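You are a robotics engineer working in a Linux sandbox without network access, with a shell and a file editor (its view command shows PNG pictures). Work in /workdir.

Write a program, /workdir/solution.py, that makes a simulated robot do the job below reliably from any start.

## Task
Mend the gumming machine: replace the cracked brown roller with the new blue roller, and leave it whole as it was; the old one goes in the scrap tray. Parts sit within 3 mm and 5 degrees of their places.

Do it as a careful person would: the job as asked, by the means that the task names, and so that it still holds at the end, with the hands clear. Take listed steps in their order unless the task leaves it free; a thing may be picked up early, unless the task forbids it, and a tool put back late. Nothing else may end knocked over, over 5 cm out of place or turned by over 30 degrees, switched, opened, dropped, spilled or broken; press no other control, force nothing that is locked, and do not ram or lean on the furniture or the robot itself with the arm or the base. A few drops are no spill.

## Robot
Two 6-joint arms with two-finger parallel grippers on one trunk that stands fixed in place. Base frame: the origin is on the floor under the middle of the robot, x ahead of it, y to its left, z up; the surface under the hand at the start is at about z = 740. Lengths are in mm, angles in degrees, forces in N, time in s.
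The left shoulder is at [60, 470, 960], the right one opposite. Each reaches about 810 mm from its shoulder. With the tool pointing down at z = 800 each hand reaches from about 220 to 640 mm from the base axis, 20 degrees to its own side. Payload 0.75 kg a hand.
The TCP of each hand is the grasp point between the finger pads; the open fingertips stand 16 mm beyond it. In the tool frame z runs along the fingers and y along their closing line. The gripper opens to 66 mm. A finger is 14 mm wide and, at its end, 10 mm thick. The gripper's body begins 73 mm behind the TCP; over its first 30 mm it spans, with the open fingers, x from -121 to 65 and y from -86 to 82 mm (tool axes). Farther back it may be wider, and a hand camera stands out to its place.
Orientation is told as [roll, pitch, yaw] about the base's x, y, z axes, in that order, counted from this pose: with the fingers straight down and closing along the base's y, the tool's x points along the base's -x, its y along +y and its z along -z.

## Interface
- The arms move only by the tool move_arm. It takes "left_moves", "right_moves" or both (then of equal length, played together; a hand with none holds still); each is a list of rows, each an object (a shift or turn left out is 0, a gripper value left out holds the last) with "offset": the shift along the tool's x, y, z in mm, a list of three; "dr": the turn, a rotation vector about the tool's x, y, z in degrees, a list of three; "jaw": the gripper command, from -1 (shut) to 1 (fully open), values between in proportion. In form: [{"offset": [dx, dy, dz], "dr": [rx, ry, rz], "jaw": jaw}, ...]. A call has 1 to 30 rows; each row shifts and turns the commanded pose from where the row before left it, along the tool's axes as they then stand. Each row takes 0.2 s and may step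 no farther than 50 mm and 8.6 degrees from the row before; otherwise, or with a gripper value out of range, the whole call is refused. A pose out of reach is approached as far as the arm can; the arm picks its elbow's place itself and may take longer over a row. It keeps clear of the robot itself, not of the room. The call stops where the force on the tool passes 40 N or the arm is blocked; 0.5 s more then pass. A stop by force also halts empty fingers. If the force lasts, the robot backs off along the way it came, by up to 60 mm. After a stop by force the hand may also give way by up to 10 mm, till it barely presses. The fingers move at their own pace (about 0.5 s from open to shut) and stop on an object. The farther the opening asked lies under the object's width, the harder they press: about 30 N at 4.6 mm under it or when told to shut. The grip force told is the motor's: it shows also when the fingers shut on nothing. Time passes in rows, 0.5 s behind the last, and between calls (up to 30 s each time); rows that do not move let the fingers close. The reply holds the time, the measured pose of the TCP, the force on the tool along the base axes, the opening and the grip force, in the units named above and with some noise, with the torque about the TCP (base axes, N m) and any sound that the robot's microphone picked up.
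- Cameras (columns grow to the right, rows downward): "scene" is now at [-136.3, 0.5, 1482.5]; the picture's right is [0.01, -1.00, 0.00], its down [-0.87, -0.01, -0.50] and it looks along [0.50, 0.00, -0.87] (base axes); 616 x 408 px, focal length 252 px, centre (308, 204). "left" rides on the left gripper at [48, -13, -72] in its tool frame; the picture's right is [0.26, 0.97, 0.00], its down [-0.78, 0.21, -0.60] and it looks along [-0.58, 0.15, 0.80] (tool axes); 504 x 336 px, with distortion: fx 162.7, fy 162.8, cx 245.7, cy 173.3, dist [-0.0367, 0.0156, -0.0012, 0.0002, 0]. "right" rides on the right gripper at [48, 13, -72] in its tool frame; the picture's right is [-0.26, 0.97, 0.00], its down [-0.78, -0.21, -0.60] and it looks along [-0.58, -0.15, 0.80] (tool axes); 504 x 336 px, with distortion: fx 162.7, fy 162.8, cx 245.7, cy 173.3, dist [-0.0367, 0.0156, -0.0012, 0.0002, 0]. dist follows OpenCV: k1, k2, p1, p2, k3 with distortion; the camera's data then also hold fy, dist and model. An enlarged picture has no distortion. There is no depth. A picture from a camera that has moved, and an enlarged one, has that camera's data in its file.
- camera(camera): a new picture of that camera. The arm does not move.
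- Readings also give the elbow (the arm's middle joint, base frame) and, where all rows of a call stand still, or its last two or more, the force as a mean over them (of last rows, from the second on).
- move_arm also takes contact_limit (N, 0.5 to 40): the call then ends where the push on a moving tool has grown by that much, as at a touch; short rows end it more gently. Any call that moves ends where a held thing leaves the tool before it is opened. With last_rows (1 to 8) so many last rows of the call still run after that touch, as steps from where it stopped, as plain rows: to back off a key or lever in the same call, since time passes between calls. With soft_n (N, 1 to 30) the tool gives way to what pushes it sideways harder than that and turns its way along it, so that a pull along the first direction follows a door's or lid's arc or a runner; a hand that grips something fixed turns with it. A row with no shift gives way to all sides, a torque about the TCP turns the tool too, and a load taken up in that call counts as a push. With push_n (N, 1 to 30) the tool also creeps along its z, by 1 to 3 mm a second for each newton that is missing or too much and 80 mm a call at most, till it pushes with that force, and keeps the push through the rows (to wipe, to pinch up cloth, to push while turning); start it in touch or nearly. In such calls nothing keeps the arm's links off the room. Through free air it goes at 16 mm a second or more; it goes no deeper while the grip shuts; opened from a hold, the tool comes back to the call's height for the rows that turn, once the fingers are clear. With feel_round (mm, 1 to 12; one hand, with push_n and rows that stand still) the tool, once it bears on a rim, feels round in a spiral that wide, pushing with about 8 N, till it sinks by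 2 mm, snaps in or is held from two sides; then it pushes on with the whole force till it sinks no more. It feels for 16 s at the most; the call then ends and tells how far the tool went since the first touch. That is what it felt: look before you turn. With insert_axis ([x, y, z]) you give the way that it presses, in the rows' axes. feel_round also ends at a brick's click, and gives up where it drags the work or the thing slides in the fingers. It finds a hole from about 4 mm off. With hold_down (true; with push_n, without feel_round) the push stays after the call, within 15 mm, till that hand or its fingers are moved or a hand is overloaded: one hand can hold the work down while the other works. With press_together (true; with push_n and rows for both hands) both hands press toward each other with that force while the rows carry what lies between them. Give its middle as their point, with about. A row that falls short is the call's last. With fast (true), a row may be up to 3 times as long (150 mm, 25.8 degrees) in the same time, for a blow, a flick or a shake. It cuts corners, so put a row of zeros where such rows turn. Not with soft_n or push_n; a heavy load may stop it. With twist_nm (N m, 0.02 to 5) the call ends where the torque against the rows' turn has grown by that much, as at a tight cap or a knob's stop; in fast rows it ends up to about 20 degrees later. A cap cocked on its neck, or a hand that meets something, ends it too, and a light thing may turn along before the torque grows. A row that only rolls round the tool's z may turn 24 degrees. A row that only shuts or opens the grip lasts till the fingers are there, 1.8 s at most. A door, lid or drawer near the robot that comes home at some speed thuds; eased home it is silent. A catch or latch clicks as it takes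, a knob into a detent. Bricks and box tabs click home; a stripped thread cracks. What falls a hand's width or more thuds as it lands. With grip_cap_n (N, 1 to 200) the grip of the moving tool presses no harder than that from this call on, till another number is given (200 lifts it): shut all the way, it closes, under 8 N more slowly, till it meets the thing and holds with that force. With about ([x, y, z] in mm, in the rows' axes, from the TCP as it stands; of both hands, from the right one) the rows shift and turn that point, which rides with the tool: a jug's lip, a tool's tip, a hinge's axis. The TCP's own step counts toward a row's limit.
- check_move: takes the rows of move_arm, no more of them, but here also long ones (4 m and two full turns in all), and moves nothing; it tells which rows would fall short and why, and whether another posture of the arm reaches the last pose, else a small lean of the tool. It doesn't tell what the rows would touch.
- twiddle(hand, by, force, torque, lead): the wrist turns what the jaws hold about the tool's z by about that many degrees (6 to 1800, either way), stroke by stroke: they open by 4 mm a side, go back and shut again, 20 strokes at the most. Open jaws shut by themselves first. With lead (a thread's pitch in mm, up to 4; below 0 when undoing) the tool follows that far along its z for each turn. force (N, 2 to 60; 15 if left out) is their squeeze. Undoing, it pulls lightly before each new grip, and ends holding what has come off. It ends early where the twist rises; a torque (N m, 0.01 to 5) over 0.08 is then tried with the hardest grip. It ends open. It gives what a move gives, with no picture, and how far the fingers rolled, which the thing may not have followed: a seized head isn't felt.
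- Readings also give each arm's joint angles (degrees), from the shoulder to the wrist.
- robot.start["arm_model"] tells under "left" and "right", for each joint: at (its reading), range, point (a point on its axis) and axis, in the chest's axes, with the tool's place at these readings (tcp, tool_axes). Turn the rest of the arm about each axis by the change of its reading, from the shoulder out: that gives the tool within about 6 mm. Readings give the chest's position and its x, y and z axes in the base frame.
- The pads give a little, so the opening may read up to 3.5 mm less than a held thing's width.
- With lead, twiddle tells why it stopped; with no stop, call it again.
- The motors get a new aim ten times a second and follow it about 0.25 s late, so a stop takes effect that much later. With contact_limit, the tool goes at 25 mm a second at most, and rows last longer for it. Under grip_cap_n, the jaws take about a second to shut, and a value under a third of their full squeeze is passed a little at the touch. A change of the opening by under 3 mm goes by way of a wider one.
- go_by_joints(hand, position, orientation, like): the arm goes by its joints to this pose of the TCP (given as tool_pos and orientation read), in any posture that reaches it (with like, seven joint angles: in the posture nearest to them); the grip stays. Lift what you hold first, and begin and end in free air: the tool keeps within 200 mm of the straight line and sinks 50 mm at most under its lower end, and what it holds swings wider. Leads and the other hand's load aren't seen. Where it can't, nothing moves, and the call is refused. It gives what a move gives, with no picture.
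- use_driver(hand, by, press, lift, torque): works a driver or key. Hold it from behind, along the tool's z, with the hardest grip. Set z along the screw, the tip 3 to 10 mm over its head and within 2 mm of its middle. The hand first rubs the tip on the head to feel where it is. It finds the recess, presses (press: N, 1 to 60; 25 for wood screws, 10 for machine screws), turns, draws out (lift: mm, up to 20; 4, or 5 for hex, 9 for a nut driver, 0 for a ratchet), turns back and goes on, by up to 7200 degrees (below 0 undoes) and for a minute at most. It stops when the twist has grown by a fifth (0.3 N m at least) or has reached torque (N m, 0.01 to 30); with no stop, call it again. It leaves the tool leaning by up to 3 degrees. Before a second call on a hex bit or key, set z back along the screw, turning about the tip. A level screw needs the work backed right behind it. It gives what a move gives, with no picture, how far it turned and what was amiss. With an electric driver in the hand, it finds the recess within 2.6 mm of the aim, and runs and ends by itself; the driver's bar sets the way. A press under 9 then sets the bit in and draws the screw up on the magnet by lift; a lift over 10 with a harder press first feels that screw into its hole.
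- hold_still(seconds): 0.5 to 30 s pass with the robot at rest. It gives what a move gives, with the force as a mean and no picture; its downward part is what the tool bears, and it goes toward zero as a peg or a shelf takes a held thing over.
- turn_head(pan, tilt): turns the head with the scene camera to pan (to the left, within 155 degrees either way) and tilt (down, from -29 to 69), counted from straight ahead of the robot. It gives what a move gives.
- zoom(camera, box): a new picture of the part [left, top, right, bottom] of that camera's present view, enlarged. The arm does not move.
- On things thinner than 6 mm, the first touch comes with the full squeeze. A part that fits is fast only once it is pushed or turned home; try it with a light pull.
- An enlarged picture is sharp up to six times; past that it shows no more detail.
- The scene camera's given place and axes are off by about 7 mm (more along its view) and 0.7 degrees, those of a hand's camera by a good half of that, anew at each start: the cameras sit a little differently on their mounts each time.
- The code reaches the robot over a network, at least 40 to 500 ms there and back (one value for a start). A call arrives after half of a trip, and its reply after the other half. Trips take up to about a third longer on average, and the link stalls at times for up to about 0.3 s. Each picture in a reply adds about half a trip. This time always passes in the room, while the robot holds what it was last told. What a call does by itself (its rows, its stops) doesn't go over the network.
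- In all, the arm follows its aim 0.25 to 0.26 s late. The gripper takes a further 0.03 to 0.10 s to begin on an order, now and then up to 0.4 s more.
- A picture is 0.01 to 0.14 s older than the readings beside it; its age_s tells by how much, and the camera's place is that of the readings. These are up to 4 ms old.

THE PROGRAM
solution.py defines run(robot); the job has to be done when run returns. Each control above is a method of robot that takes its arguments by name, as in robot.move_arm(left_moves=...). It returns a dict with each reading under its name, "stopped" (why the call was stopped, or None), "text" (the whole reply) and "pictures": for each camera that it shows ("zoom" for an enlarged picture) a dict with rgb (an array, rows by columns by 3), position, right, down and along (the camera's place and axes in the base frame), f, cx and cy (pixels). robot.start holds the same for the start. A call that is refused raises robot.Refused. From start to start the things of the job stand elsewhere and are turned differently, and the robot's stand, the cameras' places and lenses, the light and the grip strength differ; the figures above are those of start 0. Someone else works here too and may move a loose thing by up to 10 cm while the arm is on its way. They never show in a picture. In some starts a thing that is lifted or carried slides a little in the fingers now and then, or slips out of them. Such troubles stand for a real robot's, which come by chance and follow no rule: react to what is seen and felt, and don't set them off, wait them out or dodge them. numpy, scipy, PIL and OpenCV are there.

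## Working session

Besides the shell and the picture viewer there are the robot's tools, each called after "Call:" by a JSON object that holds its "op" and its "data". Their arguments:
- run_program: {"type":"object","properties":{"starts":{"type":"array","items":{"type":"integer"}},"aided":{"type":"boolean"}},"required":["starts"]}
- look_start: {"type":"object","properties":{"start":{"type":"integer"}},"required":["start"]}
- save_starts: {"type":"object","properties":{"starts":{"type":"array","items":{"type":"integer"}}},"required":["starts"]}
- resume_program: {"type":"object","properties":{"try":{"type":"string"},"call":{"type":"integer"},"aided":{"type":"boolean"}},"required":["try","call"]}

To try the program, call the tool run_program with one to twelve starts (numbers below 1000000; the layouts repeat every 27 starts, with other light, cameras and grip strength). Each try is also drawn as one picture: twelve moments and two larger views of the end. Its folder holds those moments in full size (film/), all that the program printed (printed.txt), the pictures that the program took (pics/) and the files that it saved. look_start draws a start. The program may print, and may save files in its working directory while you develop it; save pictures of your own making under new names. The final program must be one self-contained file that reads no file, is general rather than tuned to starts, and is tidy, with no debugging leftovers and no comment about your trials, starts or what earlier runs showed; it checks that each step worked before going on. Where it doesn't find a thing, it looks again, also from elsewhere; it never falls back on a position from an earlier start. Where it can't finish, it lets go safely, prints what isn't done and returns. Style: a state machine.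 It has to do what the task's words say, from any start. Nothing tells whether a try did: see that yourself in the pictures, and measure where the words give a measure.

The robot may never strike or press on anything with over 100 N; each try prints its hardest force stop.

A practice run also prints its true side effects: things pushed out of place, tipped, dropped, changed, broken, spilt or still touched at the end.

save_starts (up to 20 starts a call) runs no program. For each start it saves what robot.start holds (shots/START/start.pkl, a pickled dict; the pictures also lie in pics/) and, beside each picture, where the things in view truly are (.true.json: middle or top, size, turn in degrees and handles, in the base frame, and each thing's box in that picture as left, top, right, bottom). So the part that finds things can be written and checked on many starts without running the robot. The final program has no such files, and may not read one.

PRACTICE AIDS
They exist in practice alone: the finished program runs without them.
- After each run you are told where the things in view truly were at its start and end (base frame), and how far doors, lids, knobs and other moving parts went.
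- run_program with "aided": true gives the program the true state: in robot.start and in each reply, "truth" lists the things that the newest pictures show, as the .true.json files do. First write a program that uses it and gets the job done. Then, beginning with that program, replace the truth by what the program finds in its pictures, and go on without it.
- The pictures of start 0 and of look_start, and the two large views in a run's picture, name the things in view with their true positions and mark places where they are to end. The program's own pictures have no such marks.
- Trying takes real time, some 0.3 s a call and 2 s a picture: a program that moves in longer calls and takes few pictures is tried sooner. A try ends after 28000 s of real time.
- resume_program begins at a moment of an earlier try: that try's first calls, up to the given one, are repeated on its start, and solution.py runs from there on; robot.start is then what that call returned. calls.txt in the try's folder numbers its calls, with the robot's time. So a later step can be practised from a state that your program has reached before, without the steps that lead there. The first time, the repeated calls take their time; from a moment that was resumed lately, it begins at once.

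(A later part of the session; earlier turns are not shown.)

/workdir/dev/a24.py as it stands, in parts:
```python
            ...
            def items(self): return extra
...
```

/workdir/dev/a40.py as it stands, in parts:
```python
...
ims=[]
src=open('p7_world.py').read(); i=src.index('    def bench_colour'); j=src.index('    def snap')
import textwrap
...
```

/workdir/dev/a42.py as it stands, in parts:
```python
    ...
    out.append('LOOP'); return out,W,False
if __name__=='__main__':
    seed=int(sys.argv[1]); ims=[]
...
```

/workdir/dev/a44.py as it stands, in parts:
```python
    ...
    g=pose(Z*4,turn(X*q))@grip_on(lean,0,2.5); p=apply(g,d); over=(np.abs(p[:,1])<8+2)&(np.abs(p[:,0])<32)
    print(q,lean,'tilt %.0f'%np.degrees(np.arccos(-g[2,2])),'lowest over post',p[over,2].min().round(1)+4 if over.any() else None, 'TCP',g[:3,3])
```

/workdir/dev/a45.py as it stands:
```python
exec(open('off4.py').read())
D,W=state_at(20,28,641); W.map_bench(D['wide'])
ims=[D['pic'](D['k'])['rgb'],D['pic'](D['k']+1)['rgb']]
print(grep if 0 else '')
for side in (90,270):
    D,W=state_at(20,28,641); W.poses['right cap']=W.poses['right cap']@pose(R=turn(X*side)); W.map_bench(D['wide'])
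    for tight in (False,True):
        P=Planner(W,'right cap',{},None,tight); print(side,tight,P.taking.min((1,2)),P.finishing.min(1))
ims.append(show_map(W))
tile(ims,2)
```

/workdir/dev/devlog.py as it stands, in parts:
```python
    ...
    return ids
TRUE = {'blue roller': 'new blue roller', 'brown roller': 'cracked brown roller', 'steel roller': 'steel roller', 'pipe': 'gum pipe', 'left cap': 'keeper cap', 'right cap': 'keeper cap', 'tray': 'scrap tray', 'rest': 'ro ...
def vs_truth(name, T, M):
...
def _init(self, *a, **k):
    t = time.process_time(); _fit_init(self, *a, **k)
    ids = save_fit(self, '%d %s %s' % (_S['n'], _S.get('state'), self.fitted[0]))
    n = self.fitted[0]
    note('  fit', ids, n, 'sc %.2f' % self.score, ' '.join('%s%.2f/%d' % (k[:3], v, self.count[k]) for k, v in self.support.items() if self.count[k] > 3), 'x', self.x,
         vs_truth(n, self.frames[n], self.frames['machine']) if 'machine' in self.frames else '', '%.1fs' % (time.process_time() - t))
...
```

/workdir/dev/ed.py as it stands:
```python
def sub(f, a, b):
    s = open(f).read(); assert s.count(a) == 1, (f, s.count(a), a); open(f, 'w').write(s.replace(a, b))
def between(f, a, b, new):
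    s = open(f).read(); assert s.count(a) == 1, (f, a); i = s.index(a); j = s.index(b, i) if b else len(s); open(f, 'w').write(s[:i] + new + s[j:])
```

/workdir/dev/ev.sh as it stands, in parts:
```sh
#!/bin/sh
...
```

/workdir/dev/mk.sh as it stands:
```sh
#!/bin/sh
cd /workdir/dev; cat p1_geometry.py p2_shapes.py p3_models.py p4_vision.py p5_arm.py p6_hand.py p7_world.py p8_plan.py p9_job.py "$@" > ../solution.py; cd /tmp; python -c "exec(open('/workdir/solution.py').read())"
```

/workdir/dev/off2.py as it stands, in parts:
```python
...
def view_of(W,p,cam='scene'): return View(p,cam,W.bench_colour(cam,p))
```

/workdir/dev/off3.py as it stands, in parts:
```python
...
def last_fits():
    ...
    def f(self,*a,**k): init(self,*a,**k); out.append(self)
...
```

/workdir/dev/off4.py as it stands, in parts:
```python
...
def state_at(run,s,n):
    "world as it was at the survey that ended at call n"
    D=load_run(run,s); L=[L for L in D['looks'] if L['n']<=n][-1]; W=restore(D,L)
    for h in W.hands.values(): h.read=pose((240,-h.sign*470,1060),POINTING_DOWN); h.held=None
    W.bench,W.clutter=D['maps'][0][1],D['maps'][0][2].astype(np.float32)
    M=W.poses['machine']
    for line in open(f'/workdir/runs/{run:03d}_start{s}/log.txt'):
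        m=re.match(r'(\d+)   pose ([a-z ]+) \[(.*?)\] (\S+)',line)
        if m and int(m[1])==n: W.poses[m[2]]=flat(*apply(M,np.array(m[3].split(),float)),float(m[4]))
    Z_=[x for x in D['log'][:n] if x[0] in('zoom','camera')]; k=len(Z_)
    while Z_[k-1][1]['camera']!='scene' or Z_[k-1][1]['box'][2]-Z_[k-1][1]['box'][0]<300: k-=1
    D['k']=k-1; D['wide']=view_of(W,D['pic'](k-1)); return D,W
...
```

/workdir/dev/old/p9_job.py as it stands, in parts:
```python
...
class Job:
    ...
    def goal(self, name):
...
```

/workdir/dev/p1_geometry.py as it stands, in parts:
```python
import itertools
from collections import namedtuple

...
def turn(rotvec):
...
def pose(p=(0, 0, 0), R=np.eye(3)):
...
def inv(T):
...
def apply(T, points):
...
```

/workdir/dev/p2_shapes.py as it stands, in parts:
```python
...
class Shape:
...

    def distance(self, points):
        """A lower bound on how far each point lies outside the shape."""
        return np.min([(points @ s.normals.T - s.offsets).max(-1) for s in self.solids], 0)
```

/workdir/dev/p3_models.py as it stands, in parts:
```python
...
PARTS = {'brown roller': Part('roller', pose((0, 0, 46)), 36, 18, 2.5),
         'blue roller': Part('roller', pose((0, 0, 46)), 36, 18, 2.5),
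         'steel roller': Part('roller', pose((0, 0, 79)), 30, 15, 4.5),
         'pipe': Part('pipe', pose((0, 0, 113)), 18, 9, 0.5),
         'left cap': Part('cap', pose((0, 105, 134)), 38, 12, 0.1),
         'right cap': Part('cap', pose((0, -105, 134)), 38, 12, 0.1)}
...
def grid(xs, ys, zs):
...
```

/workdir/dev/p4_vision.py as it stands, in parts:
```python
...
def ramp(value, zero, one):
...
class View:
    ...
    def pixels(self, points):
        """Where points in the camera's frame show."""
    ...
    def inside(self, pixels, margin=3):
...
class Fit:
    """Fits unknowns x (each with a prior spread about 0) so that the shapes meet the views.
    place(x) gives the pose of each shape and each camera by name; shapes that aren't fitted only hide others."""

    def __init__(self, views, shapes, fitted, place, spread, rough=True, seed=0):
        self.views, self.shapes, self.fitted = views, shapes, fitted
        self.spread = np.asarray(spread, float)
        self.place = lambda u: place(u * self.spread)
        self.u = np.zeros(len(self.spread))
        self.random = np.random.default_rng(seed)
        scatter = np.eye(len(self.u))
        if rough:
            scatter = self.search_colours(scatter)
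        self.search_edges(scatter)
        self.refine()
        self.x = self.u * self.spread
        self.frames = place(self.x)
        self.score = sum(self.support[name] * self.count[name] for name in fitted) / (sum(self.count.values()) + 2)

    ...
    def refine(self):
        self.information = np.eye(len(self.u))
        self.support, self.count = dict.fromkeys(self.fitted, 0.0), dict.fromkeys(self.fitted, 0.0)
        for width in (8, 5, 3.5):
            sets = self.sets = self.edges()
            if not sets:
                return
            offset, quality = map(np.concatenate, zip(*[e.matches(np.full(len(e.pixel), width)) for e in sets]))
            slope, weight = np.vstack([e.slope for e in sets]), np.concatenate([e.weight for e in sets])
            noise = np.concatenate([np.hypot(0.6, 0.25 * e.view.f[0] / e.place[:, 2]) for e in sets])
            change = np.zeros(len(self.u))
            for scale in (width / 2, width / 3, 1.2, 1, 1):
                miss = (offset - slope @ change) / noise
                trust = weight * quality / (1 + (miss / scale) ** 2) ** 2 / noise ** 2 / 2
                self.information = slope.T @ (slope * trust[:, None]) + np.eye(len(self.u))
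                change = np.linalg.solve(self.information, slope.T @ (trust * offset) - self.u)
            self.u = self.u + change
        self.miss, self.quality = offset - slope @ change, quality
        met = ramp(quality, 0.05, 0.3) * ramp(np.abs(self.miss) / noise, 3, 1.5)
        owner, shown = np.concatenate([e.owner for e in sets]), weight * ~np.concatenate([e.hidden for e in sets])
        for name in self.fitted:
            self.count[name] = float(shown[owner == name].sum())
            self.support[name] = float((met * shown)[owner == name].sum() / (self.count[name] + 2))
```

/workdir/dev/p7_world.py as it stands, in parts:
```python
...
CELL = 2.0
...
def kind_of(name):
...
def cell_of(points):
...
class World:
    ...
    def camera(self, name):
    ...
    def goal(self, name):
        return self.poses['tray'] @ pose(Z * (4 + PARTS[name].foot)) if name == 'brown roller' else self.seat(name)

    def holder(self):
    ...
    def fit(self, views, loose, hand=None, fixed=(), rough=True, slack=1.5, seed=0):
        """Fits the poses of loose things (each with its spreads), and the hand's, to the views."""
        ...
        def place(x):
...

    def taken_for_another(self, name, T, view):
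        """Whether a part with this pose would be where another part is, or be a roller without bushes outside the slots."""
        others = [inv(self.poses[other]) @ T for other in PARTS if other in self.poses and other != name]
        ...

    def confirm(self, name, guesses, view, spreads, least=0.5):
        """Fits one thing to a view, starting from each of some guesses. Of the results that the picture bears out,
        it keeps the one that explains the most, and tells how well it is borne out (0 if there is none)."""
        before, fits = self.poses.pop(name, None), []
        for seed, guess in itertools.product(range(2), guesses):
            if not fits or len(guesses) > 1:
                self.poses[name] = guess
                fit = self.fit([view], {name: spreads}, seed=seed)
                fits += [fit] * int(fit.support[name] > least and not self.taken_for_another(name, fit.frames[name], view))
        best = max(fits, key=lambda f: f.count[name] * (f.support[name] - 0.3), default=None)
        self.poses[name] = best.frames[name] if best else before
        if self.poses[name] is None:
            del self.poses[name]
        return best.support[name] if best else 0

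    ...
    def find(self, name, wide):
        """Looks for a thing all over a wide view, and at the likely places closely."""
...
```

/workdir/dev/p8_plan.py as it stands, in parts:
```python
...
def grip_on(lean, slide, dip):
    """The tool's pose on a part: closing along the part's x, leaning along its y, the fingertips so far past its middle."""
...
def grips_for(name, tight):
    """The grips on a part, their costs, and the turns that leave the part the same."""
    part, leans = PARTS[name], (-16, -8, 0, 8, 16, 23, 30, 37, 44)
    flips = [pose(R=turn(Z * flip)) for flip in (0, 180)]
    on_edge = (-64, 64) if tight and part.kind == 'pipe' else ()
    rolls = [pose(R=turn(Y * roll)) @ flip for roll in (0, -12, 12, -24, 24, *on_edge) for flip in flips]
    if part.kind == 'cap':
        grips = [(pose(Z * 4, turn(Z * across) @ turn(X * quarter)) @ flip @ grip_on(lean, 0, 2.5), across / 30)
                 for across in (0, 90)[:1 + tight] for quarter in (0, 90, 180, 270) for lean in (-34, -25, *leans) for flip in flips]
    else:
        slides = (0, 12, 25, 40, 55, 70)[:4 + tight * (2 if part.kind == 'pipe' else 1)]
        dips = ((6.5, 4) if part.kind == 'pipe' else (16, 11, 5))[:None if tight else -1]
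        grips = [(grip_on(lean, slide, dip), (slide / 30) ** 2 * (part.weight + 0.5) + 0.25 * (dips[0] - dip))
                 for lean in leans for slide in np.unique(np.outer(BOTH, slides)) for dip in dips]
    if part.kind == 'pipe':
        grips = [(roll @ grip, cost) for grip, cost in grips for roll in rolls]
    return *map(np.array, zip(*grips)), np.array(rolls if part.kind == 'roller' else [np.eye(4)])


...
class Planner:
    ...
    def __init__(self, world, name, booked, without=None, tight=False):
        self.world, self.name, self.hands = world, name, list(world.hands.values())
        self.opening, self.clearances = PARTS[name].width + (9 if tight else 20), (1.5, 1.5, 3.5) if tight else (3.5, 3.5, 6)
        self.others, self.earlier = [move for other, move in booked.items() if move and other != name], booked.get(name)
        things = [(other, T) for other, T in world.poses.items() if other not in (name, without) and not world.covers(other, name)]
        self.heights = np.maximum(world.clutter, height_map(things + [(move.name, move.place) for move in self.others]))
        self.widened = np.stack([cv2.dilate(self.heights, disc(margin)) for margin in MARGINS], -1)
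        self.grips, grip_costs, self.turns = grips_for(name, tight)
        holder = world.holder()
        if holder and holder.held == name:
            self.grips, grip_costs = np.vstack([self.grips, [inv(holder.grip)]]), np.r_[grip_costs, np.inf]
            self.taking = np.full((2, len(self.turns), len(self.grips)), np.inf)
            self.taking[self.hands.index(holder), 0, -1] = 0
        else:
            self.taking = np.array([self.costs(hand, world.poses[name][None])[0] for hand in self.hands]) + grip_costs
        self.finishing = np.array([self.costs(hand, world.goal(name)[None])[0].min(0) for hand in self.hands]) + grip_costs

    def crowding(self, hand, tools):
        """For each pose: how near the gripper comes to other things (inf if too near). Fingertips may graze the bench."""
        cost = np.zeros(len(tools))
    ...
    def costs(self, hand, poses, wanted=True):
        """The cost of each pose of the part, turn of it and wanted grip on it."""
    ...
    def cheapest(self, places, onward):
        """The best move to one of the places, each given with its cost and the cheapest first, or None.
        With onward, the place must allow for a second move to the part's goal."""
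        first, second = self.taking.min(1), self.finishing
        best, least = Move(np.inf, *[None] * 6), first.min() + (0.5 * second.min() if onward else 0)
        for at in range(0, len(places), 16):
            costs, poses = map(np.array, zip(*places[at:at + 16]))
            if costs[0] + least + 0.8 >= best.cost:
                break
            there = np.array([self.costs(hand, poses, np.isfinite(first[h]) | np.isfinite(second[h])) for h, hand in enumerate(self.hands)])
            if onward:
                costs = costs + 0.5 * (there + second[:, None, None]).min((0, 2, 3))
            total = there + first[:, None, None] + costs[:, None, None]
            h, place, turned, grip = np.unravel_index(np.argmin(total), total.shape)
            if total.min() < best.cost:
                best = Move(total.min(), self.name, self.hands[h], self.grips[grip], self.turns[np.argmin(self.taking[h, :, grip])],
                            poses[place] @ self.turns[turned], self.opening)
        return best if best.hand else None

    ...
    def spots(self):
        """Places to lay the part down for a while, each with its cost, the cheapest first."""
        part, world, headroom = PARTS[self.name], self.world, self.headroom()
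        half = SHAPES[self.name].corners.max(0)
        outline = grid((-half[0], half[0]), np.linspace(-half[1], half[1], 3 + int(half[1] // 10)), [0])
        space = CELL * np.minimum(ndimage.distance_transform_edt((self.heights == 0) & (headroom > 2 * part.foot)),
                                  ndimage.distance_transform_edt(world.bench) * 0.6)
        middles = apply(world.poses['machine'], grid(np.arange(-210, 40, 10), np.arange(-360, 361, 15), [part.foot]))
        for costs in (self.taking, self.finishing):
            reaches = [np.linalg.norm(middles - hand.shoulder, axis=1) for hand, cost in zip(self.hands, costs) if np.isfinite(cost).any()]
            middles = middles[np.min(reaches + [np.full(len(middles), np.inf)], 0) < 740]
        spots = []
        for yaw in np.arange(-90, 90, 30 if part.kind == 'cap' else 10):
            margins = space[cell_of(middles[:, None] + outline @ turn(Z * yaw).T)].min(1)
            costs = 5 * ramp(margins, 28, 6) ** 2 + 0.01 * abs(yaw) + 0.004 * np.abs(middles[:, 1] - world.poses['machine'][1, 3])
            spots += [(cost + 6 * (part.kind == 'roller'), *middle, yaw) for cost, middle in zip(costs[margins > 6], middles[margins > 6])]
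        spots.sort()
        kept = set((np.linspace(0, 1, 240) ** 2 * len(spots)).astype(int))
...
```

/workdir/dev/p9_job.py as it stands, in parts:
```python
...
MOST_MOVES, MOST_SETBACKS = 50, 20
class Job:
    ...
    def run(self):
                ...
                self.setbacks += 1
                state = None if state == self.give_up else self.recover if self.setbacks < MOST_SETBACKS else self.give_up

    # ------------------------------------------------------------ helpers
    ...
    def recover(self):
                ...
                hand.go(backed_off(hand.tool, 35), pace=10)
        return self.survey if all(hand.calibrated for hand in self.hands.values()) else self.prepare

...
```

```bash
cd /workdir/dev; python - <<'E'
from ed import *
between('p7_world.py','    def taken_for_another(','    def confirm(','''    def likely(self, name, fit):
        """Whether a fit has found a thing itself: it isn't another part over again, nor a roller without its bushes."""
        twin = any(np.linalg.norm(T[:3, 3] - fit.frames[name][:3, 3]) < 12 for other, T in self.poses.items() if other in PARTS and other != name)
        return not twin and (fit.count['brass'] < 10 or fit.support['brass'] > 0.1)

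''')
sub('p7_world.py',"not self.taken_for_another(name, fit.frames[name], view))","self.likely(name, fit))")
between('p2_shapes.py','''
    def distance(self, points):''',None,'')
sub('p4_vision.py',"self.score = sum(self.support[name] * self.count[name] for name in fitted) / (sum(self.count.values()) + 2)",
 "self.score = sum(self.support[name] * self.count[name] for name in fitted) / (sum(self.count[name] for name in fitted) + 2)")
sub('p4_vision.py',"self.support, self.count = dict.fromkeys(self.fitted, 0.0), dict.fromkeys(self.fitted, 0.0)","self.support, self.count = defaultdict(float), defaultdict(float)")
between('p4_vision.py',"        owner, shown = np.concatenate",None,'''        shown = weight * ~np.concatenate([e.hidden for e in sets])
        for labels in (np.concatenate([e.owner for e in sets]), np.concatenate([e.material for e in sets])):
            for label in set(labels):
                self.count[label] = float(shown[labels == label].sum())
                self.support[label] = float((met * shown)[labels == label].sum() / (self.count[label] + 2))
''')
sub('p4_vision.py','''    place(x) gives the pose of each shape and each camera by name; shapes that aren't fitted only hide others."""''',
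'''    place(x) gives the pose of each shape and each camera by name; shapes that aren't fitted only hide others.
    For each shape and each material, count tells how much edge should show, and support which share of it does."""''')
sub('p1_geometry.py','from collections import namedtuple','from collections import defaultdict, namedtuple')
sub('devlog.py',"for k, v in self.support.items() if self.count[k] > 3)","for k, v in list(self.support.items()) if self.count[k] > 3 and (k in self.fitted or k == 'brass'))")
E
tail -3 p2_shapes.py; cat > a48.py <<'E'
exec(open('off4.py').read())
import os
F=last_fits()
def replay_find(run,s,n,name):
    "find a part anew in the survey that ended at call n, with the close pictures which that survey took"
    D,W=state_at(run,s,n); was=W.poses.pop(name,None); M=inv(W.poses['machine'])
    Z_=[x for x in D['log'][:n] if x[0] in('zoom','camera')]; closes=[view_of(W,D['pic'](k)) for k in range(D['k'],len(Z_))]
    def snap(cam,pts,margin=1.25):
        ok=[v for v in closes if v.inside(v.pixels(apply(inv(W.camera('scene')),pts))).mean()>0.85]
        return max(ok or closes[:1],key=lambda v:v.f[0])
    W.snap=snap; del F[:]; r=W.find(name,D['wide'])
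    best=sorted(F,key=lambda f:-f.count[name]*(f.support[name]-.3))[:4]
    print(run,s,n,name,r,(M@W.poses[name])[:3,3] if r else '', 'tilt %.0f'%np.degrees(np.arccos(W.poses[name][2,2])) if r else '','was',None if was is None else (M@was)[:3,3],' | '.join('%.2f/%d brass %.2f/%d'%(f.support[name],f.count[name],f.support['brass'],f.count['brass']) for f in best),flush=True)
    return D,W
if __name__=='__main__':
  for a in [(20,42,162,'steel roller'),(20,43,47,'left cap'),(20,28,231,'brown roller'),(20,29,128,'pipe')]: replay_find(*a)
  for s in (31,33,39,36):
    L=open(f'/workdir/runs/020_start{s}/log.txt').read().split('\n'); name=None
    for l in L:
        m=re.match(r'\d+ INJECTED ([a-z ]+) \[',l)
        if m: name=m[1]
        m=name and re.match(r'(\d+)   pose '+name,l)
        if m: replay_find(20,s,int(m[1]),name); name=None
E
python a48.py
```

```text
            met = (enter < leave) & (enter > 0) & (enter < nearest)
            nearest[met], material[met] = enter[met], solid.material
        return nearest, material
20 42 162 steel roller False   was [-40.8 -14.8  45.1] 0.64/117 brass 0.00/22 | 0.69/101 brass 0.00/17 | 0.48/138 brass 0.00/26 | 0.66/61 brass 0.00/11
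20 43 47 left cap True [ 13.6 213.9  12. ] tilt 58 was [  0. 105. 134.] 0.90/38 brass 0.00/0 | 0.90/38 brass 0.00/0 | 0.39/50 brass 0.00/0 | 0.39/50 brass 0.00/0
20 28 231 brown roller True [  8.7 -52.   96.2] tilt 45 was [  8.7 -52.   96.2] 0.70/134 brass 0.81/27 | 0.64/111 brass 0.53/16 | 0.62/111 brass 0.53/16 | 0.42/127 brass 0.16/25
20 29 128 pipe True [  0.4  -0.6 111.6] tilt 109 was [ -2.   -0.7 114.2] 0.67/149 brass 0.00/0 | 0.66/147 brass 0.00/0 | 0.62/145 brass 0.00/0 | 0.59/138 brass 0.00/0
20 31 124 pipe True [ -77.6 -128.8    8.7] tilt 0 was [ -77.6 -128.8    8.7] 0.93/171 brass 0.00/0 | 0.93/171 brass 0.00/0 | 0.92/171 brass 0.00/0 | 0.92/171 brass 0.00/0
20 33 132 pipe True [-159.3  -93.1    8.9] tilt 0 was [-159.3  -93.1    8.9] 0.90/172 brass 0.00/0 | 0.90/172 brass 0.00/0 | 0.90/172 brass 0.00/0 | 0.90/172 brass 0.00/0
20 33 317 blue roller True [ 48.6 255.2  34.1] tilt 4 was [ 48.6 255.2  34.1] 0.84/125 brass 0.79/23 | 0.85/117 brass 0.74/21 | 0.84/118 brass 0.79/21 | 0.45/136 brass 0.39/27
20 39 172 steel roller True [-83.    0.4  14.9] tilt 0 was [-83.    0.4  14.9] 0.91/129 brass 0.76/24 | 0.88/128 brass 0.79/24 | 0.88/117 brass 0.76/25 | 0.80/118 brass 0.58/23
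20 39 515 left cap True [-25.3 153.4  12. ] tilt 0 was [-25.3 153.4  12. ] 0.63/41 brass 0.00/0 | 0.63/41 brass 0.00/0 | 0.46/57 brass 0.00/0 | 0.46/57 brass 0.00/0
20 36 228 brown roller True [  25.6 -133.    33. ] tilt 11 was [  25.6 -133.    33. ] 0.64/80 brass 0.69/19 | 0.64/79 brass 0.69/19 | 0.59/78 brass 0.69/19 | 0.38/109 brass 0.36/22
```

```bash
cd /workdir/dev; python - <<'E'
from ed import *
sub('p8_plan.py','''        self.finishing = np.array([self.costs(hand, world.goal(name)[None])[0].min(0) for hand in self.hands]) + grip_costs
''','''        self.finishing = np.array([self.costs(hand, world.goal(name)[None])[0].min(0) for hand in self.hands]) + grip_costs
        if kind_of(name) == 'cap':      # The fingertips must stay clear of the post, on which its block comes to lie.
            self.finishing[:, (self.grips[:, 2] @ [[-7, 8], [0, 0], [15.7, 15.7], [1, 1]]).min(1) < -2.5] = np.inf
''')
sub('p8_plan.py','''            self.grips, grip_costs = np.vstack([self.grips, [inv(holder.grip)]]), np.r_[grip_costs, np.inf]
''','''            self.grips, grip_costs = np.vstack([self.grips, [inv(holder.grip)]]), np.r_[grip_costs, 1000]
''')
sub('p8_plan.py','''        first, second = self.taking.min(1), self.finishing
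''','''        second = self.finishing
        first = np.where(onward | np.isfinite(second), self.taking.min(1), np.inf)
''')
sub('p8_plan.py','''        grips = [(pose(Z * 4, turn(Z * across) @ turn(X * quarter)) @ flip @ grip_on(lean, 0, 2.5), across / 30)
                 for across in (0, 90)[:1 + tight] for quarter in (0, 90, 180, 270) for lean in (-34, -25, *leans) for flip in flips]
''','''        ways = ((0, 0), (0, -4), (0, 4), (90, 0))[:None if tight else 1]
        grips = [(pose(Z * 4, turn(Z * across) @ turn(X * quarter)) @ flip @ grip_on(lean, slide, 2.5), across / 30 + abs(slide) / 2)
                 for across, slide in ways for quarter in (0, 90, 180, 270) for lean in (-34, -25, *leans) for flip in flips]
''')
sub('p8_plan.py','''        space = CELL * np.minimum(ndimage.distance_transform_edt((self.heights == 0) & (headroom > 2 * part.foot)),
                                  ndimage.distance_transform_edt(world.bench) * 0.6)
''','''        inland = CELL * ndimage.distance_transform_edt(world.bench)
        space = np.minimum(CELL * ndimage.distance_transform_edt((self.heights == 0) & (headroom > 2 * part.foot)), 0.6 * inland)
''')
sub('p8_plan.py','''+ 0.004 * np.abs(middles[:, 1] - world.poses['machine'][1, 3])
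''','''+ 0.004 * np.abs(middles[:, 1] - world.poses['machine'][1, 3])
            costs += 2 * ramp(inland[cell_of(middles)], 130, 40)
''')
sub('p9_job.py','''                state = None if state == self.give_up else self.recover if self.setbacks < MOST_SETBACKS else self.give_up
''','''                state = None if state == self.give_up else self.give_up if self.setbacks > MOST_SETBACKS + 1 else self.recover
''')
sub('p9_job.py','''        return self.survey if all(hand.calibrated''','''        if self.setbacks >= MOST_SETBACKS:
            return self.give_up
        return self.survey if all(hand.calibrated''')
E
cat a42.py; python a45.py
```

```text
# Monte Carlo of the planner with moved and rolled things
exec(open('off4.py').read())
import time
RUNS={**{s:18 for s in range(8)},**{s:19 for s in (8,9,10,11,13,14,15,17,18,19)}}
def setup(s):
    D=pickle.load(open(f'/workdir/runs/{RUNS[s]:03d}_start{s}/log.pkl','rb')); r=Fake(s); hands={k:Hand(r,k) for k in ('left','right')}
    for k,h in hands.items(): h.faults=D['faults'][k]
    W=World(r,hands); W.poses,W.bench,c=D['maps'][0]; c=c.astype(np.float32); W.poses=dict(W.poses)
    c[(c==30)&(cv2.erode(W.bench,disc(8))==0)&(CELLS[...,0]<W.poses['machine'][0,3]+70)]=0; W.clutter=c
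    return W
def free(W,name,T,margin):
    mine=height_map([(name,T)])>0; others=np.maximum(W.clutter,height_map([t for t in W.poses.items() if t[0]!=name]))>0
    mine=cv2.dilate(mine.astype(np.uint8),disc(margin))>0 if margin else mine
    return not (mine&others).any() and W.bench[mine].all()
def shove(W,name,rng):
    for _ in range(40):
        a=rng.uniform(0,6.28); T=shifted(W.poses[name],rng.uniform(40,100)*np.array([np.cos(a),np.sin(a),0]))
        if name in PARTS: T=flat(T[0,3],T[1,3],BENCH+PARTS[name].foot,yaw_of(T))
        if free(W,name,T,6): W.poses[name]=T; return True
def play(s,seed):
    rng=np.random.default_rng([s,seed]); W=setup(s); booked={}; out=[]; when=rng.integers(3,11)
    for k in range(20):
        task=W.next_part()
        if task is None: return out,W,True
        over=[o for o in PARTS if W.covers(o,task)]; name=max(over,key=lambda o:round(W.poses[o][2,3]/10),default=task)
        if k>=when and (not W.in_machine(name) or name=='brown roller'):
            who='tray' if name=='brown roller' else name
            if shove(W,who,rng): when=99; out.append('[%s moved]'%who)
        m=plan(W,name,name==task and not over,booked)
        if not m: out.append('FAIL '+name); return out,W,False
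        out.append('%s%s%s:%.0f'%(m.name[:2],m.hand.side[0].upper(),'*'*(m.opening<PARTS[m.name].width+15),m.cost)); T=m.place
        if kind_of(m.name)=='roller': T=rod_pose(T[:3,3],T[:3,1])
        W.poses[m.name]=T
        if kind_of(m.name)=='roller' and abs(T[2,3]-BENCH-PARTS[m.name].foot)<1:
            d=rng.normal(0,14)
            for _ in range(int(abs(d)/2)):
                T=T@pose(X*2*np.sign(d))
                if free(W,m.name,T,0): W.poses[m.name]=T
                else: break
    out.append('LOOP'); return out,W,False
if __name__=='__main__':
    seed=int(sys.argv[1]); ims=[]
    for s in map(int,sys.argv[2:]) if sys.argv[2:] else RUNS:
        t=time.time(); out,W,ok=play(s,seed); print(s,seed,' '.join(out),'%.0fs'%(time.time()-t),flush=True)
        if not ok: pickle.dump(W.poses,open(f'/tmp/fail_{s}_{seed}.pkl','wb')); Image.fromarray(show_map(W)).save(f'/tmp/fail_{s}_{seed}.png')

90 False [inf inf] [0.8 0.2]
90 True [ inf 12.2] [0.8 0.2]
270 False [inf inf] [0.8 0.2]
270 True [inf 8.3] [0.8 0.2]
```

```bash
cd /workdir/dev; python - <<'E'
from ed import *
sub('p8_plan.py','''            self.finishing[:, (self.grips[:, 2] @ [[-7, 8], [0, 0], [15.7, 15.7], [1, 1]]).min(1) < -2.5] = np.inf
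''','''            self.finishing[:, [apply(grip, grid((-7, 8), [0], [15.7]))[:, 2].min() < -2.5 for grip in self.grips]] = np.inf
''')
E
(python a42.py 5 0 1 2 3 4 5 6 7 8 > /tmp/mc1.txt 2>&1 &) ; python a42.py 5 9 10 11 13 14 15 17 18 19; sleep 20; cat /tmp/mc1.txt
```

```text
9 5 leL:2 riR:2 piR:7 stR:11 brR:1 blL:10 stR:2 piR:3 leL:0 [right cap moved] riR:0 40s
10 5 leL:2 riR:3 piR:7 stL:16 brR:4 blL:5 stL:4 piR:3 leL:0 [right cap moved] riR:0 36s
11 5 leL:1 riR:2 piR:6 stR:10 brR:2 blL:6 stR*:2 piR:2 leL:0 riR:0 35s
13 5 leR:4 riR:5 piR:8 stR:13 brR:3 blL:11 stR:2 piR:3 leR:1 [right cap moved] riR:3 32s
14 5 leL:4 riR:2 piR:5 stL:9 [tray moved] brR:3 blL:4 stL:5 piR:2 leL:0 riR:0 29s
15 5 leR:5 riR:5 piR:8 stR:17 brR:3 blR:6 [steel roller moved] stR:18 piR:2 leR:0 riR:1 33s
17 5 leL:3 riR:2 piL:7 stR:11 brR:3 blL:3 stR:6 [pipe moved] piL*:7 leL:0 riR:0 38s
18 5 leL:4 riR:1 piR:7 stR:14 [tray moved] brR:4 blL:5 stL:4 piR:3 leL:1 riR:1 34s
19 5 leL:2 riR:1 piR:5 stR:10 [tray moved] brR:2 blL:8 stR:2 piR:1 leL:1 riR:0 35s
0 5 leR:7 riR:5 piR:8 stR:12 brR:2 blL:14 blR:4 stR:3 [pipe moved] piR*:4 leR:2 riR:0 48s
1 5 leL:4 riR:3 piL:5 stL:3 brR:4 blL:10 stL:2 piL:2 leL:0 [right cap moved] riR:0 26s
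2 5 leL:3 riR:1 piR:4 stL:16 brR:2 blL:4 stL:9 piR:2 leL:0 [right cap moved] riR:0 29s
3 5 leR:3 riR:2 piR:8 stR:10 brR:2 blL:12 [steel roller moved] stR*:4 piR:2 leR:1 riR:0 39s
4 5 leL:3 riR:3 piR:5 stL:7 [tray moved] brR:2 blL:7 blL:4 stL:8 piR:2 leL:1 riR:1 20s
5 5 leL:2 riR:2 piR:4 stL:13 brR:2 blL:4 stL:8 [pipe moved] piR:5 leL:0 riR:0 29s
6 5 leL:3 riR:2 piR:9 stL:22 brR:4 blL:19 [steel roller moved] stL:9 piL:3 leL:1 riR:0 25s
7 5 leL:4 riR:1 piR:6 stR:16 brR:2 blR:7 stR:3 [pipe moved] piR:3 leL:1 riR:0 27s
8 5 leL:2 riR:2 piL:7 stL:4 [tray moved] brR:5 blR:7 stL:2 piL:3 leL:0 riR:0 25s
```

```bash
cd /workdir/dev; ./mk.sh devlog.py inject.py
```

```text
(no output)
```

Call:
{"op": "run_program", "data": {"starts": [30,32,34,35,37,38,40,41], "aided": true}}

```text
start 30: the program ran to its end; ended at 957 s after 577 calls; force stops 0; side effects: none; picture: runs/021_start30/film.png
truly, at the start (base frame, mm): new blue roller middle [400.0, 180.0, 767.0], turned 27.0 degrees; steel roller middle [452.0, -105.0, 819.0], turned -90.0 degrees; gum pipe middle [452.0, -105.0, 853.0], turned -90.0 degrees; keeper cap middle [452.0, 0.0, 874.0], turned -90.0 degrees; keeper cap middle [452.0, -210.0, 874.0], turned -90.0 degrees; cracked brown roller middle [452.0, -105.0, 786.0], turned -90.0 degrees; scrap top [442.0, -386.0, 744.0], turned -92.0 degrees; roller rest middle [463.0, 178.0, 750.0], turned -79.0 degrees
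truly, at the end (base frame, mm): new blue roller middle [452.0, -104.0, 786.0], turned 90.0 degrees; steel roller middle [452.0, -104.0, 818.0], turned -90.0 degrees; gum pipe middle [452.0, -105.0, 853.0], turned -90.0 degrees; keeper cap middle [452.0, 0.0, 874.0], turned -90.0 degrees; keeper cap middle [452.0, -210.0, 874.0], turned -90.0 degrees; cracked brown roller middle [439.0, -383.0, 762.0], turned 178.0 degrees; scrap top [444.0, -386.0, 744.0], turned -92.0 degrees; test plate middle [377.0, -583.0, 749.0], turned -90.0 degrees; scrap tray middle [444.0, -386.0, 757.0], turned -92.0 degrees; head clamp bar middle [502.0, -583.0, 746.0], turned -90.0 degrees
carry: dropped on purpose
carry: dropped on purpose
The machine is whole again with the blue roller in it, and the brown one is in the scrap tray.
calls 577 cpu 187

start 32: the program ran to its end; ended at 879 s after 574 calls; force stops 0; side effects: none; picture: runs/021_start32/film.png
truly, at the start (base frame, mm): new blue roller middle [327.0, 170.0, 766.0], turned 96.0 degrees; steel roller middle [452.0, -55.0, 819.0], turned -90.0 degrees; gum pipe middle [452.0, -55.0, 853.0], turned -90.0 degrees; keeper cap middle [452.0, 50.0, 874.0], turned -90.0 degrees; keeper cap middle [452.0, -160.0, 874.0], turned -90.0 degrees; cracked brown roller middle [452.0, -55.0, 786.0], turned -90.0 degrees; scrap top [506.0, -305.0, 744.0], turned -89.0 degrees; roller rest middle [399.0, 278.0, 750.0], turned -91.0 degrees; leaflet middle [688.0, 50.0, 873.0], turned -81.0 degrees; scrap tray middle [506.0, -305.0, 757.0], turned -89.0 degrees
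truly, at the end (base frame, mm): new blue roller middle [452.0, -54.0, 786.0], turned 90.0 degrees; steel roller middle [452.0, -54.0, 818.0], turned 90.0 degrees; gum pipe middle [452.0, -56.0, 853.0], turned -90.0 degrees; keeper cap middle [452.0, 50.0, 874.0], turned -89.0 degrees; keeper cap middle [452.0, -160.0, 874.0], turned -90.0 degrees; cracked brown roller middle [504.0, -314.0, 762.0], turned -179.0 degrees; scrap top [507.0, -305.0, 744.0], turned -89.0 degrees; test plate middle [377.0, -533.0, 749.0], turned -90.0 degrees; roller rest middle [403.0, 279.0, 750.0], turned -90.0 degrees; head clamp bar middle [502.0, -533.0, 746.0], turned -90.0 degrees; scrap tray middle [507.0, -305.0, 757.0], turned -89.0 degrees
carry: dropped on purpose
carry: dropped on purpose
The machine is whole again with the blue roller in it, and the brown one is in the scrap tray.
calls 574 cpu 188

start 34: the program ran to its end; ended at 858 s after 575 calls; force stops 0; side effects: none; picture: runs/021_start34/film.png
truly, at the start (base frame, mm): new blue roller middle [328.0, 79.0, 758.0], turned -72.0 degrees; steel roller middle [452.0, -55.0, 819.0], turned -90.0 degrees; gum pipe middle [452.0, -55.0, 853.0], turned -90.0 degrees; keeper cap middle [452.0, 50.0, 874.0], turned -90.0 degrees; keeper cap middle [452.0, -160.0, 874.0], turned -90.0 degrees; cracked brown roller middle [452.0, -55.0, 786.0], turned -90.0 degrees; scrap top [475.0, -286.0, 744.0], turned -83.0 degrees; scrap tray middle [475.0, -286.0, 757.0], turned -83.0 degrees; roller rest middle [465.0, 181.0, 750.0], turned -97.0 degrees
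truly, at the end (base frame, mm): new blue roller middle [452.0, -55.0, 786.0], turned -90.0 degrees; steel roller middle [452.0, -54.0, 818.0], turned -90.0 degrees; gum pipe middle [452.0, -55.0, 853.0], turned -90.0 degrees; keeper cap middle [452.0, 50.0, 874.0], turned -90.0 degrees; keeper cap middle [452.0, -160.0, 874.0], turned -90.0 degrees; cracked brown roller middle [473.0, -287.0, 762.0], turned -172.0 degrees; scrap top [477.0, -279.0, 744.0], turned -81.0 degrees; test plate middle [377.0, -533.0, 749.0], turned -90.0 degrees; head clamp bar middle [502.0, -533.0, 746.0], turned -90.0 degrees; scrap tray middle [477.0, -279.0, 757.0], turned -81.0 degrees
carry: dropped on purpose
The machine is whole again with the blue roller in it, and the brown one is in the scrap tray.
calls 575 cpu 184

start 35: the program ran to its end; ended at 1165 s after 818 calls; force stops 0; side effects: none; picture: runs/021_start35/film.png
truly, at the start (base frame, mm): new blue roller middle [351.0, 90.0, 758.0], turned 107.0 degrees; steel roller middle [452.0, 45.0, 819.0], turned -90.0 degrees; gum pipe middle [452.0, 45.0, 853.0], turned -90.0 degrees; keeper cap middle [452.0, 150.0, 874.0], turned -90.0 degrees; keeper cap middle [452.0, -60.0, 874.0], turned -90.0 degrees; cracked brown roller middle [452.0, 45.0, 786.0], turned -90.0 degrees; scrap top [416.0, -224.0, 744.0], turned -92.0 degrees; scrap tray middle [416.0, -224.0, 757.0], turned -92.0 degrees; roller rest middle [437.0, 373.0, 750.0], turned -80.0 degrees; test plate middle [377.0, -433.0, 749.0], turned -90.0 degrees; head clamp bar middle [502.0, -433.0, 746.0], turned -90.0 degrees
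truly, at the end (base frame, mm): new blue roller middle [452.0, 44.0, 786.0], turned 90.0 degrees; steel roller middle [452.0, 45.0, 818.0], turned -90.0 degrees; gum pipe middle [452.0, 44.0, 853.0], turned -90.0 degrees; keeper cap middle [452.0, 150.0, 874.0], turned -90.0 degrees; keeper cap middle [452.0, -60.0, 874.0], turned -90.0 degrees; cracked brown roller middle [389.0, -222.0, 769.0], turned 178.0 degrees; scrap top [414.0, -223.0, 744.0], turned -92.0 degrees; test plate middle [377.0, -433.0, 749.0], turned -90.0 degrees; roller rest middle [435.0, 367.0, 750.0], turned -78.0 degrees; head clamp bar middle [502.0, -433.0, 746.0], turned -90.0 degrees; scrap tray middle [414.0, -223.0, 757.0], turned -92.0 degrees
carry: dropped on purpose
carry: dropped on purpose
The machine is whole again with the blue roller in it, and the brown one is in the scrap tray.
calls 818 cpu 255

start 37: the program ran to its end; ended at 988 s after 580 calls; force stops 0; side effects: none; picture: runs/021_start37/film.png
truly, at the start (base frame, mm): new blue roller middle [397.0, 302.0, 767.0], turned -15.0 degrees; steel roller middle [452.0, -5.0, 819.0], turned -90.0 degrees; gum pipe middle [452.0, -5.0, 853.0], turned -90.0 degrees; keeper cap middle [452.0, 100.0, 874.0], turned -90.0 degrees; keeper cap middle [452.0, -110.0, 874.0], turned -90.0 degrees; cracked brown roller middle [452.0, -5.0, 786.0], turned -90.0 degrees; scrap top [492.0, -292.0, 744.0], turned -87.0 degrees; roller rest middle [433.0, 293.0, 750.0], turned -112.0 degrees; scrap tray middle [492.0, -292.0, 757.0], turned -87.0 degrees; leaflet middle [695.0, 55.0, 873.0], turned -92.0 degrees
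truly, at the end (base frame, mm): new blue roller middle [452.0, -4.0, 786.0], turned -90.0 degrees; steel roller middle [452.0, -6.0, 818.0], turned -90.0 degrees; gum pipe middle [452.0, -6.0, 853.0], turned -90.0 degrees; keeper cap middle [452.0, 100.0, 874.0], turned -90.0 degrees; keeper cap middle [452.0, -110.0, 874.0], turned -90.0 degrees; cracked brown roller middle [490.0, -288.0, 762.0], turned -177.0 degrees; scrap top [493.0, -291.0, 744.0], turned -87.0 degrees; test plate middle [377.0, -483.0, 749.0], turned -90.0 degrees; roller rest middle [432.0, 293.0, 750.0], turned -112.0 degrees; head clamp bar middle [502.0, -483.0, 746.0], turned -90.0 degrees
carry: dropped on purpose
carry: dropped on purpose
The machine is whole again with the blue roller in it, and the brown one is in the scrap tray.
calls 580 cpu 185

start 38: the program ran to its end; ended at 890 s after 537 calls; force stops 0; side effects: none; picture: runs/021_start38/film.png
truly, at the start (base frame, mm): new blue roller middle [469.0, 263.0, 767.0], turned -11.0 degrees; steel roller middle [452.0, -55.0, 819.0], turned -90.0 degrees; gum pipe middle [452.0, -55.0, 853.0], turned -90.0 degrees; keeper cap middle [452.0, 50.0, 874.0], turned -90.0 degrees; keeper cap middle [452.0, -160.0, 874.0], turned -90.0 degrees; cracked brown roller middle [452.0, -55.0, 786.0], turned -90.0 degrees; scrap top [430.0, -303.0, 744.0], turned -82.0 degrees; scrap tray middle [430.0, -303.0, 757.0], turned -82.0 degrees; roller rest middle [448.0, 261.0, 750.0], turned -97.0 degrees; test plate middle [377.0, -533.0, 749.0], turned -90.0 degrees
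truly, at the end (base frame, mm): new blue roller middle [452.0, -55.0, 786.0], turned -90.0 degrees; steel roller middle [452.0, -55.0, 818.0], turned -90.0 degrees; gum pipe middle [452.0, -56.0, 853.0], turned -90.0 degrees; keeper cap middle [452.0, 50.0, 874.0], turned -90.0 degrees; keeper cap middle [452.0, -160.0, 874.0], turned -90.0 degrees; cracked brown roller middle [427.0, -291.0, 762.0], turned -172.0 degrees; scrap top [431.0, -303.0, 744.0], turned -82.0 degrees; test plate middle [377.0, -533.0, 749.0], turned -90.0 degrees; scrap tray middle [431.0, -303.0, 757.0], turned -82.0 degrees; head clamp bar middle [502.0, -533.0, 746.0], turned -90.0 degrees; roller rest middle [448.0, 261.0, 750.0], turned -97.0 degrees
carry: dropped on purpose
carry: dropped on purpose
The machine is whole again with the blue roller in it, and the brown one is in the scrap tray.
calls 537 cpu 185

start 40: the program ran to its end; ended at 724 s after 473 calls; force stops 0; side effects: none; picture: runs/021_start40/film.png
truly, at the start (base frame, mm): new blue roller middle [388.0, 167.0, 767.0], turned -156.0 degrees; steel roller middle [452.0, -105.0, 819.0], turned -90.0 degrees; gum pipe middle [452.0, -105.0, 853.0], turned -90.0 degrees; keeper cap middle [452.0, 0.0, 874.0], turned -90.0 degrees; keeper cap middle [452.0, -210.0, 874.0], turned -90.0 degrees; cracked brown roller middle [452.0, -105.0, 786.0], turned -90.0 degrees; scrap top [454.0, -395.0, 744.0], turned -88.0 degrees; roller rest middle [412.0, 149.0, 750.0], turned -72.0 degrees; scrap tray middle [454.0, -395.0, 757.0], turned -88.0 degrees
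truly, at the end (base frame, mm): new blue roller middle [452.0, -106.0, 786.0], turned 90.0 degrees; steel roller middle [452.0, -104.0, 818.0], turned -90.0 degrees; gum pipe middle [452.0, -105.0, 853.0], turned -90.0 degrees; keeper cap middle [285.0, 284.0, 752.0], turned 72.0 degrees; keeper cap middle [364.0, -44.0, 752.0], turned -180.0 degrees; cracked brown roller middle [451.0, -383.0, 762.0], turned -179.0 degrees; scrap top [456.0, -394.0, 744.0], turned -88.0 degrees; test plate middle [377.0, -583.0, 749.0], turned -90.0 degrees; scrap tray middle [456.0, -394.0, 757.0], turned -88.0 degrees; head clamp bar middle [502.0, -583.0, 746.0], turned -90.0 degrees
carry: dropped on purpose
choose: no way is free to go on with the left cap
choose: no way is free to go on with the left cap
choose: no way is free to go on with the left cap
choose: no way is free to go on with the left cap
choose: no way is free to go on with the left cap
choose: no way is free to go on with the left cap
Not done: the left cap, the right cap
calls 473 cpu 165

start 41: the program ran to its end; ended at 769 s after 486 calls; force stops 0; side effects: none; picture: runs/021_start41/film.png
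truly, at the start (base frame, mm): new blue roller middle [521.0, 183.0, 758.0], turned -156.0 degrees; steel roller middle [452.0, -5.0, 819.0], turned -90.0 degrees; gum pipe middle [452.0, -5.0, 853.0], turned -90.0 degrees; keeper cap middle [452.0, 100.0, 874.0], turned -90.0 degrees; keeper cap middle [452.0, -110.0, 874.0], turned -90.0 degrees; cracked brown roller middle [452.0, -5.0, 786.0], turned -90.0 degrees; scrap top [430.0, -256.0, 744.0], turned -104.0 degrees; roller rest middle [426.0, 291.0, 750.0], turned -75.0 degrees; scrap tray middle [430.0, -256.0, 757.0], turned -104.0 degrees
truly, at the end (base frame, mm): new blue roller middle [452.0, -6.0, 786.0], turned 90.0 degrees; steel roller middle [452.0, -5.0, 818.0], turned -90.0 degrees; gum pipe middle [451.0, -20.0, 862.0], turned -91.0 degrees; keeper cap middle [372.0, 65.0, 752.0], turned -53.0 degrees; keeper cap middle [444.0, -363.0, 752.0], turned -90.0 degrees; cracked brown roller middle [434.0, -255.0, 762.0], turned -14.0 degrees; scrap top [432.0, -256.0, 744.0], turned -104.0 degrees; test plate middle [377.0, -483.0, 749.0], turned -90.0 degrees; roller rest middle [430.0, 292.0, 750.0], turned -75.0 degrees; head clamp bar middle [502.0, -483.0, 746.0], turned -90.0 degrees; scrap tray middle [432.0, -256.0, 757.0], turned -104.0 degrees
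carry: dropped on purpose
choose: no way is free to go on with the left cap
choose: no way is free to go on with the left cap
choose: no way is free to go on with the left cap
choose: no way is free to go on with the left cap
choose: no way is free to go on with the left cap
choose: no way is free to go on with the left cap
Not done: the left cap, the right cap
calls 486 cpu 160
```

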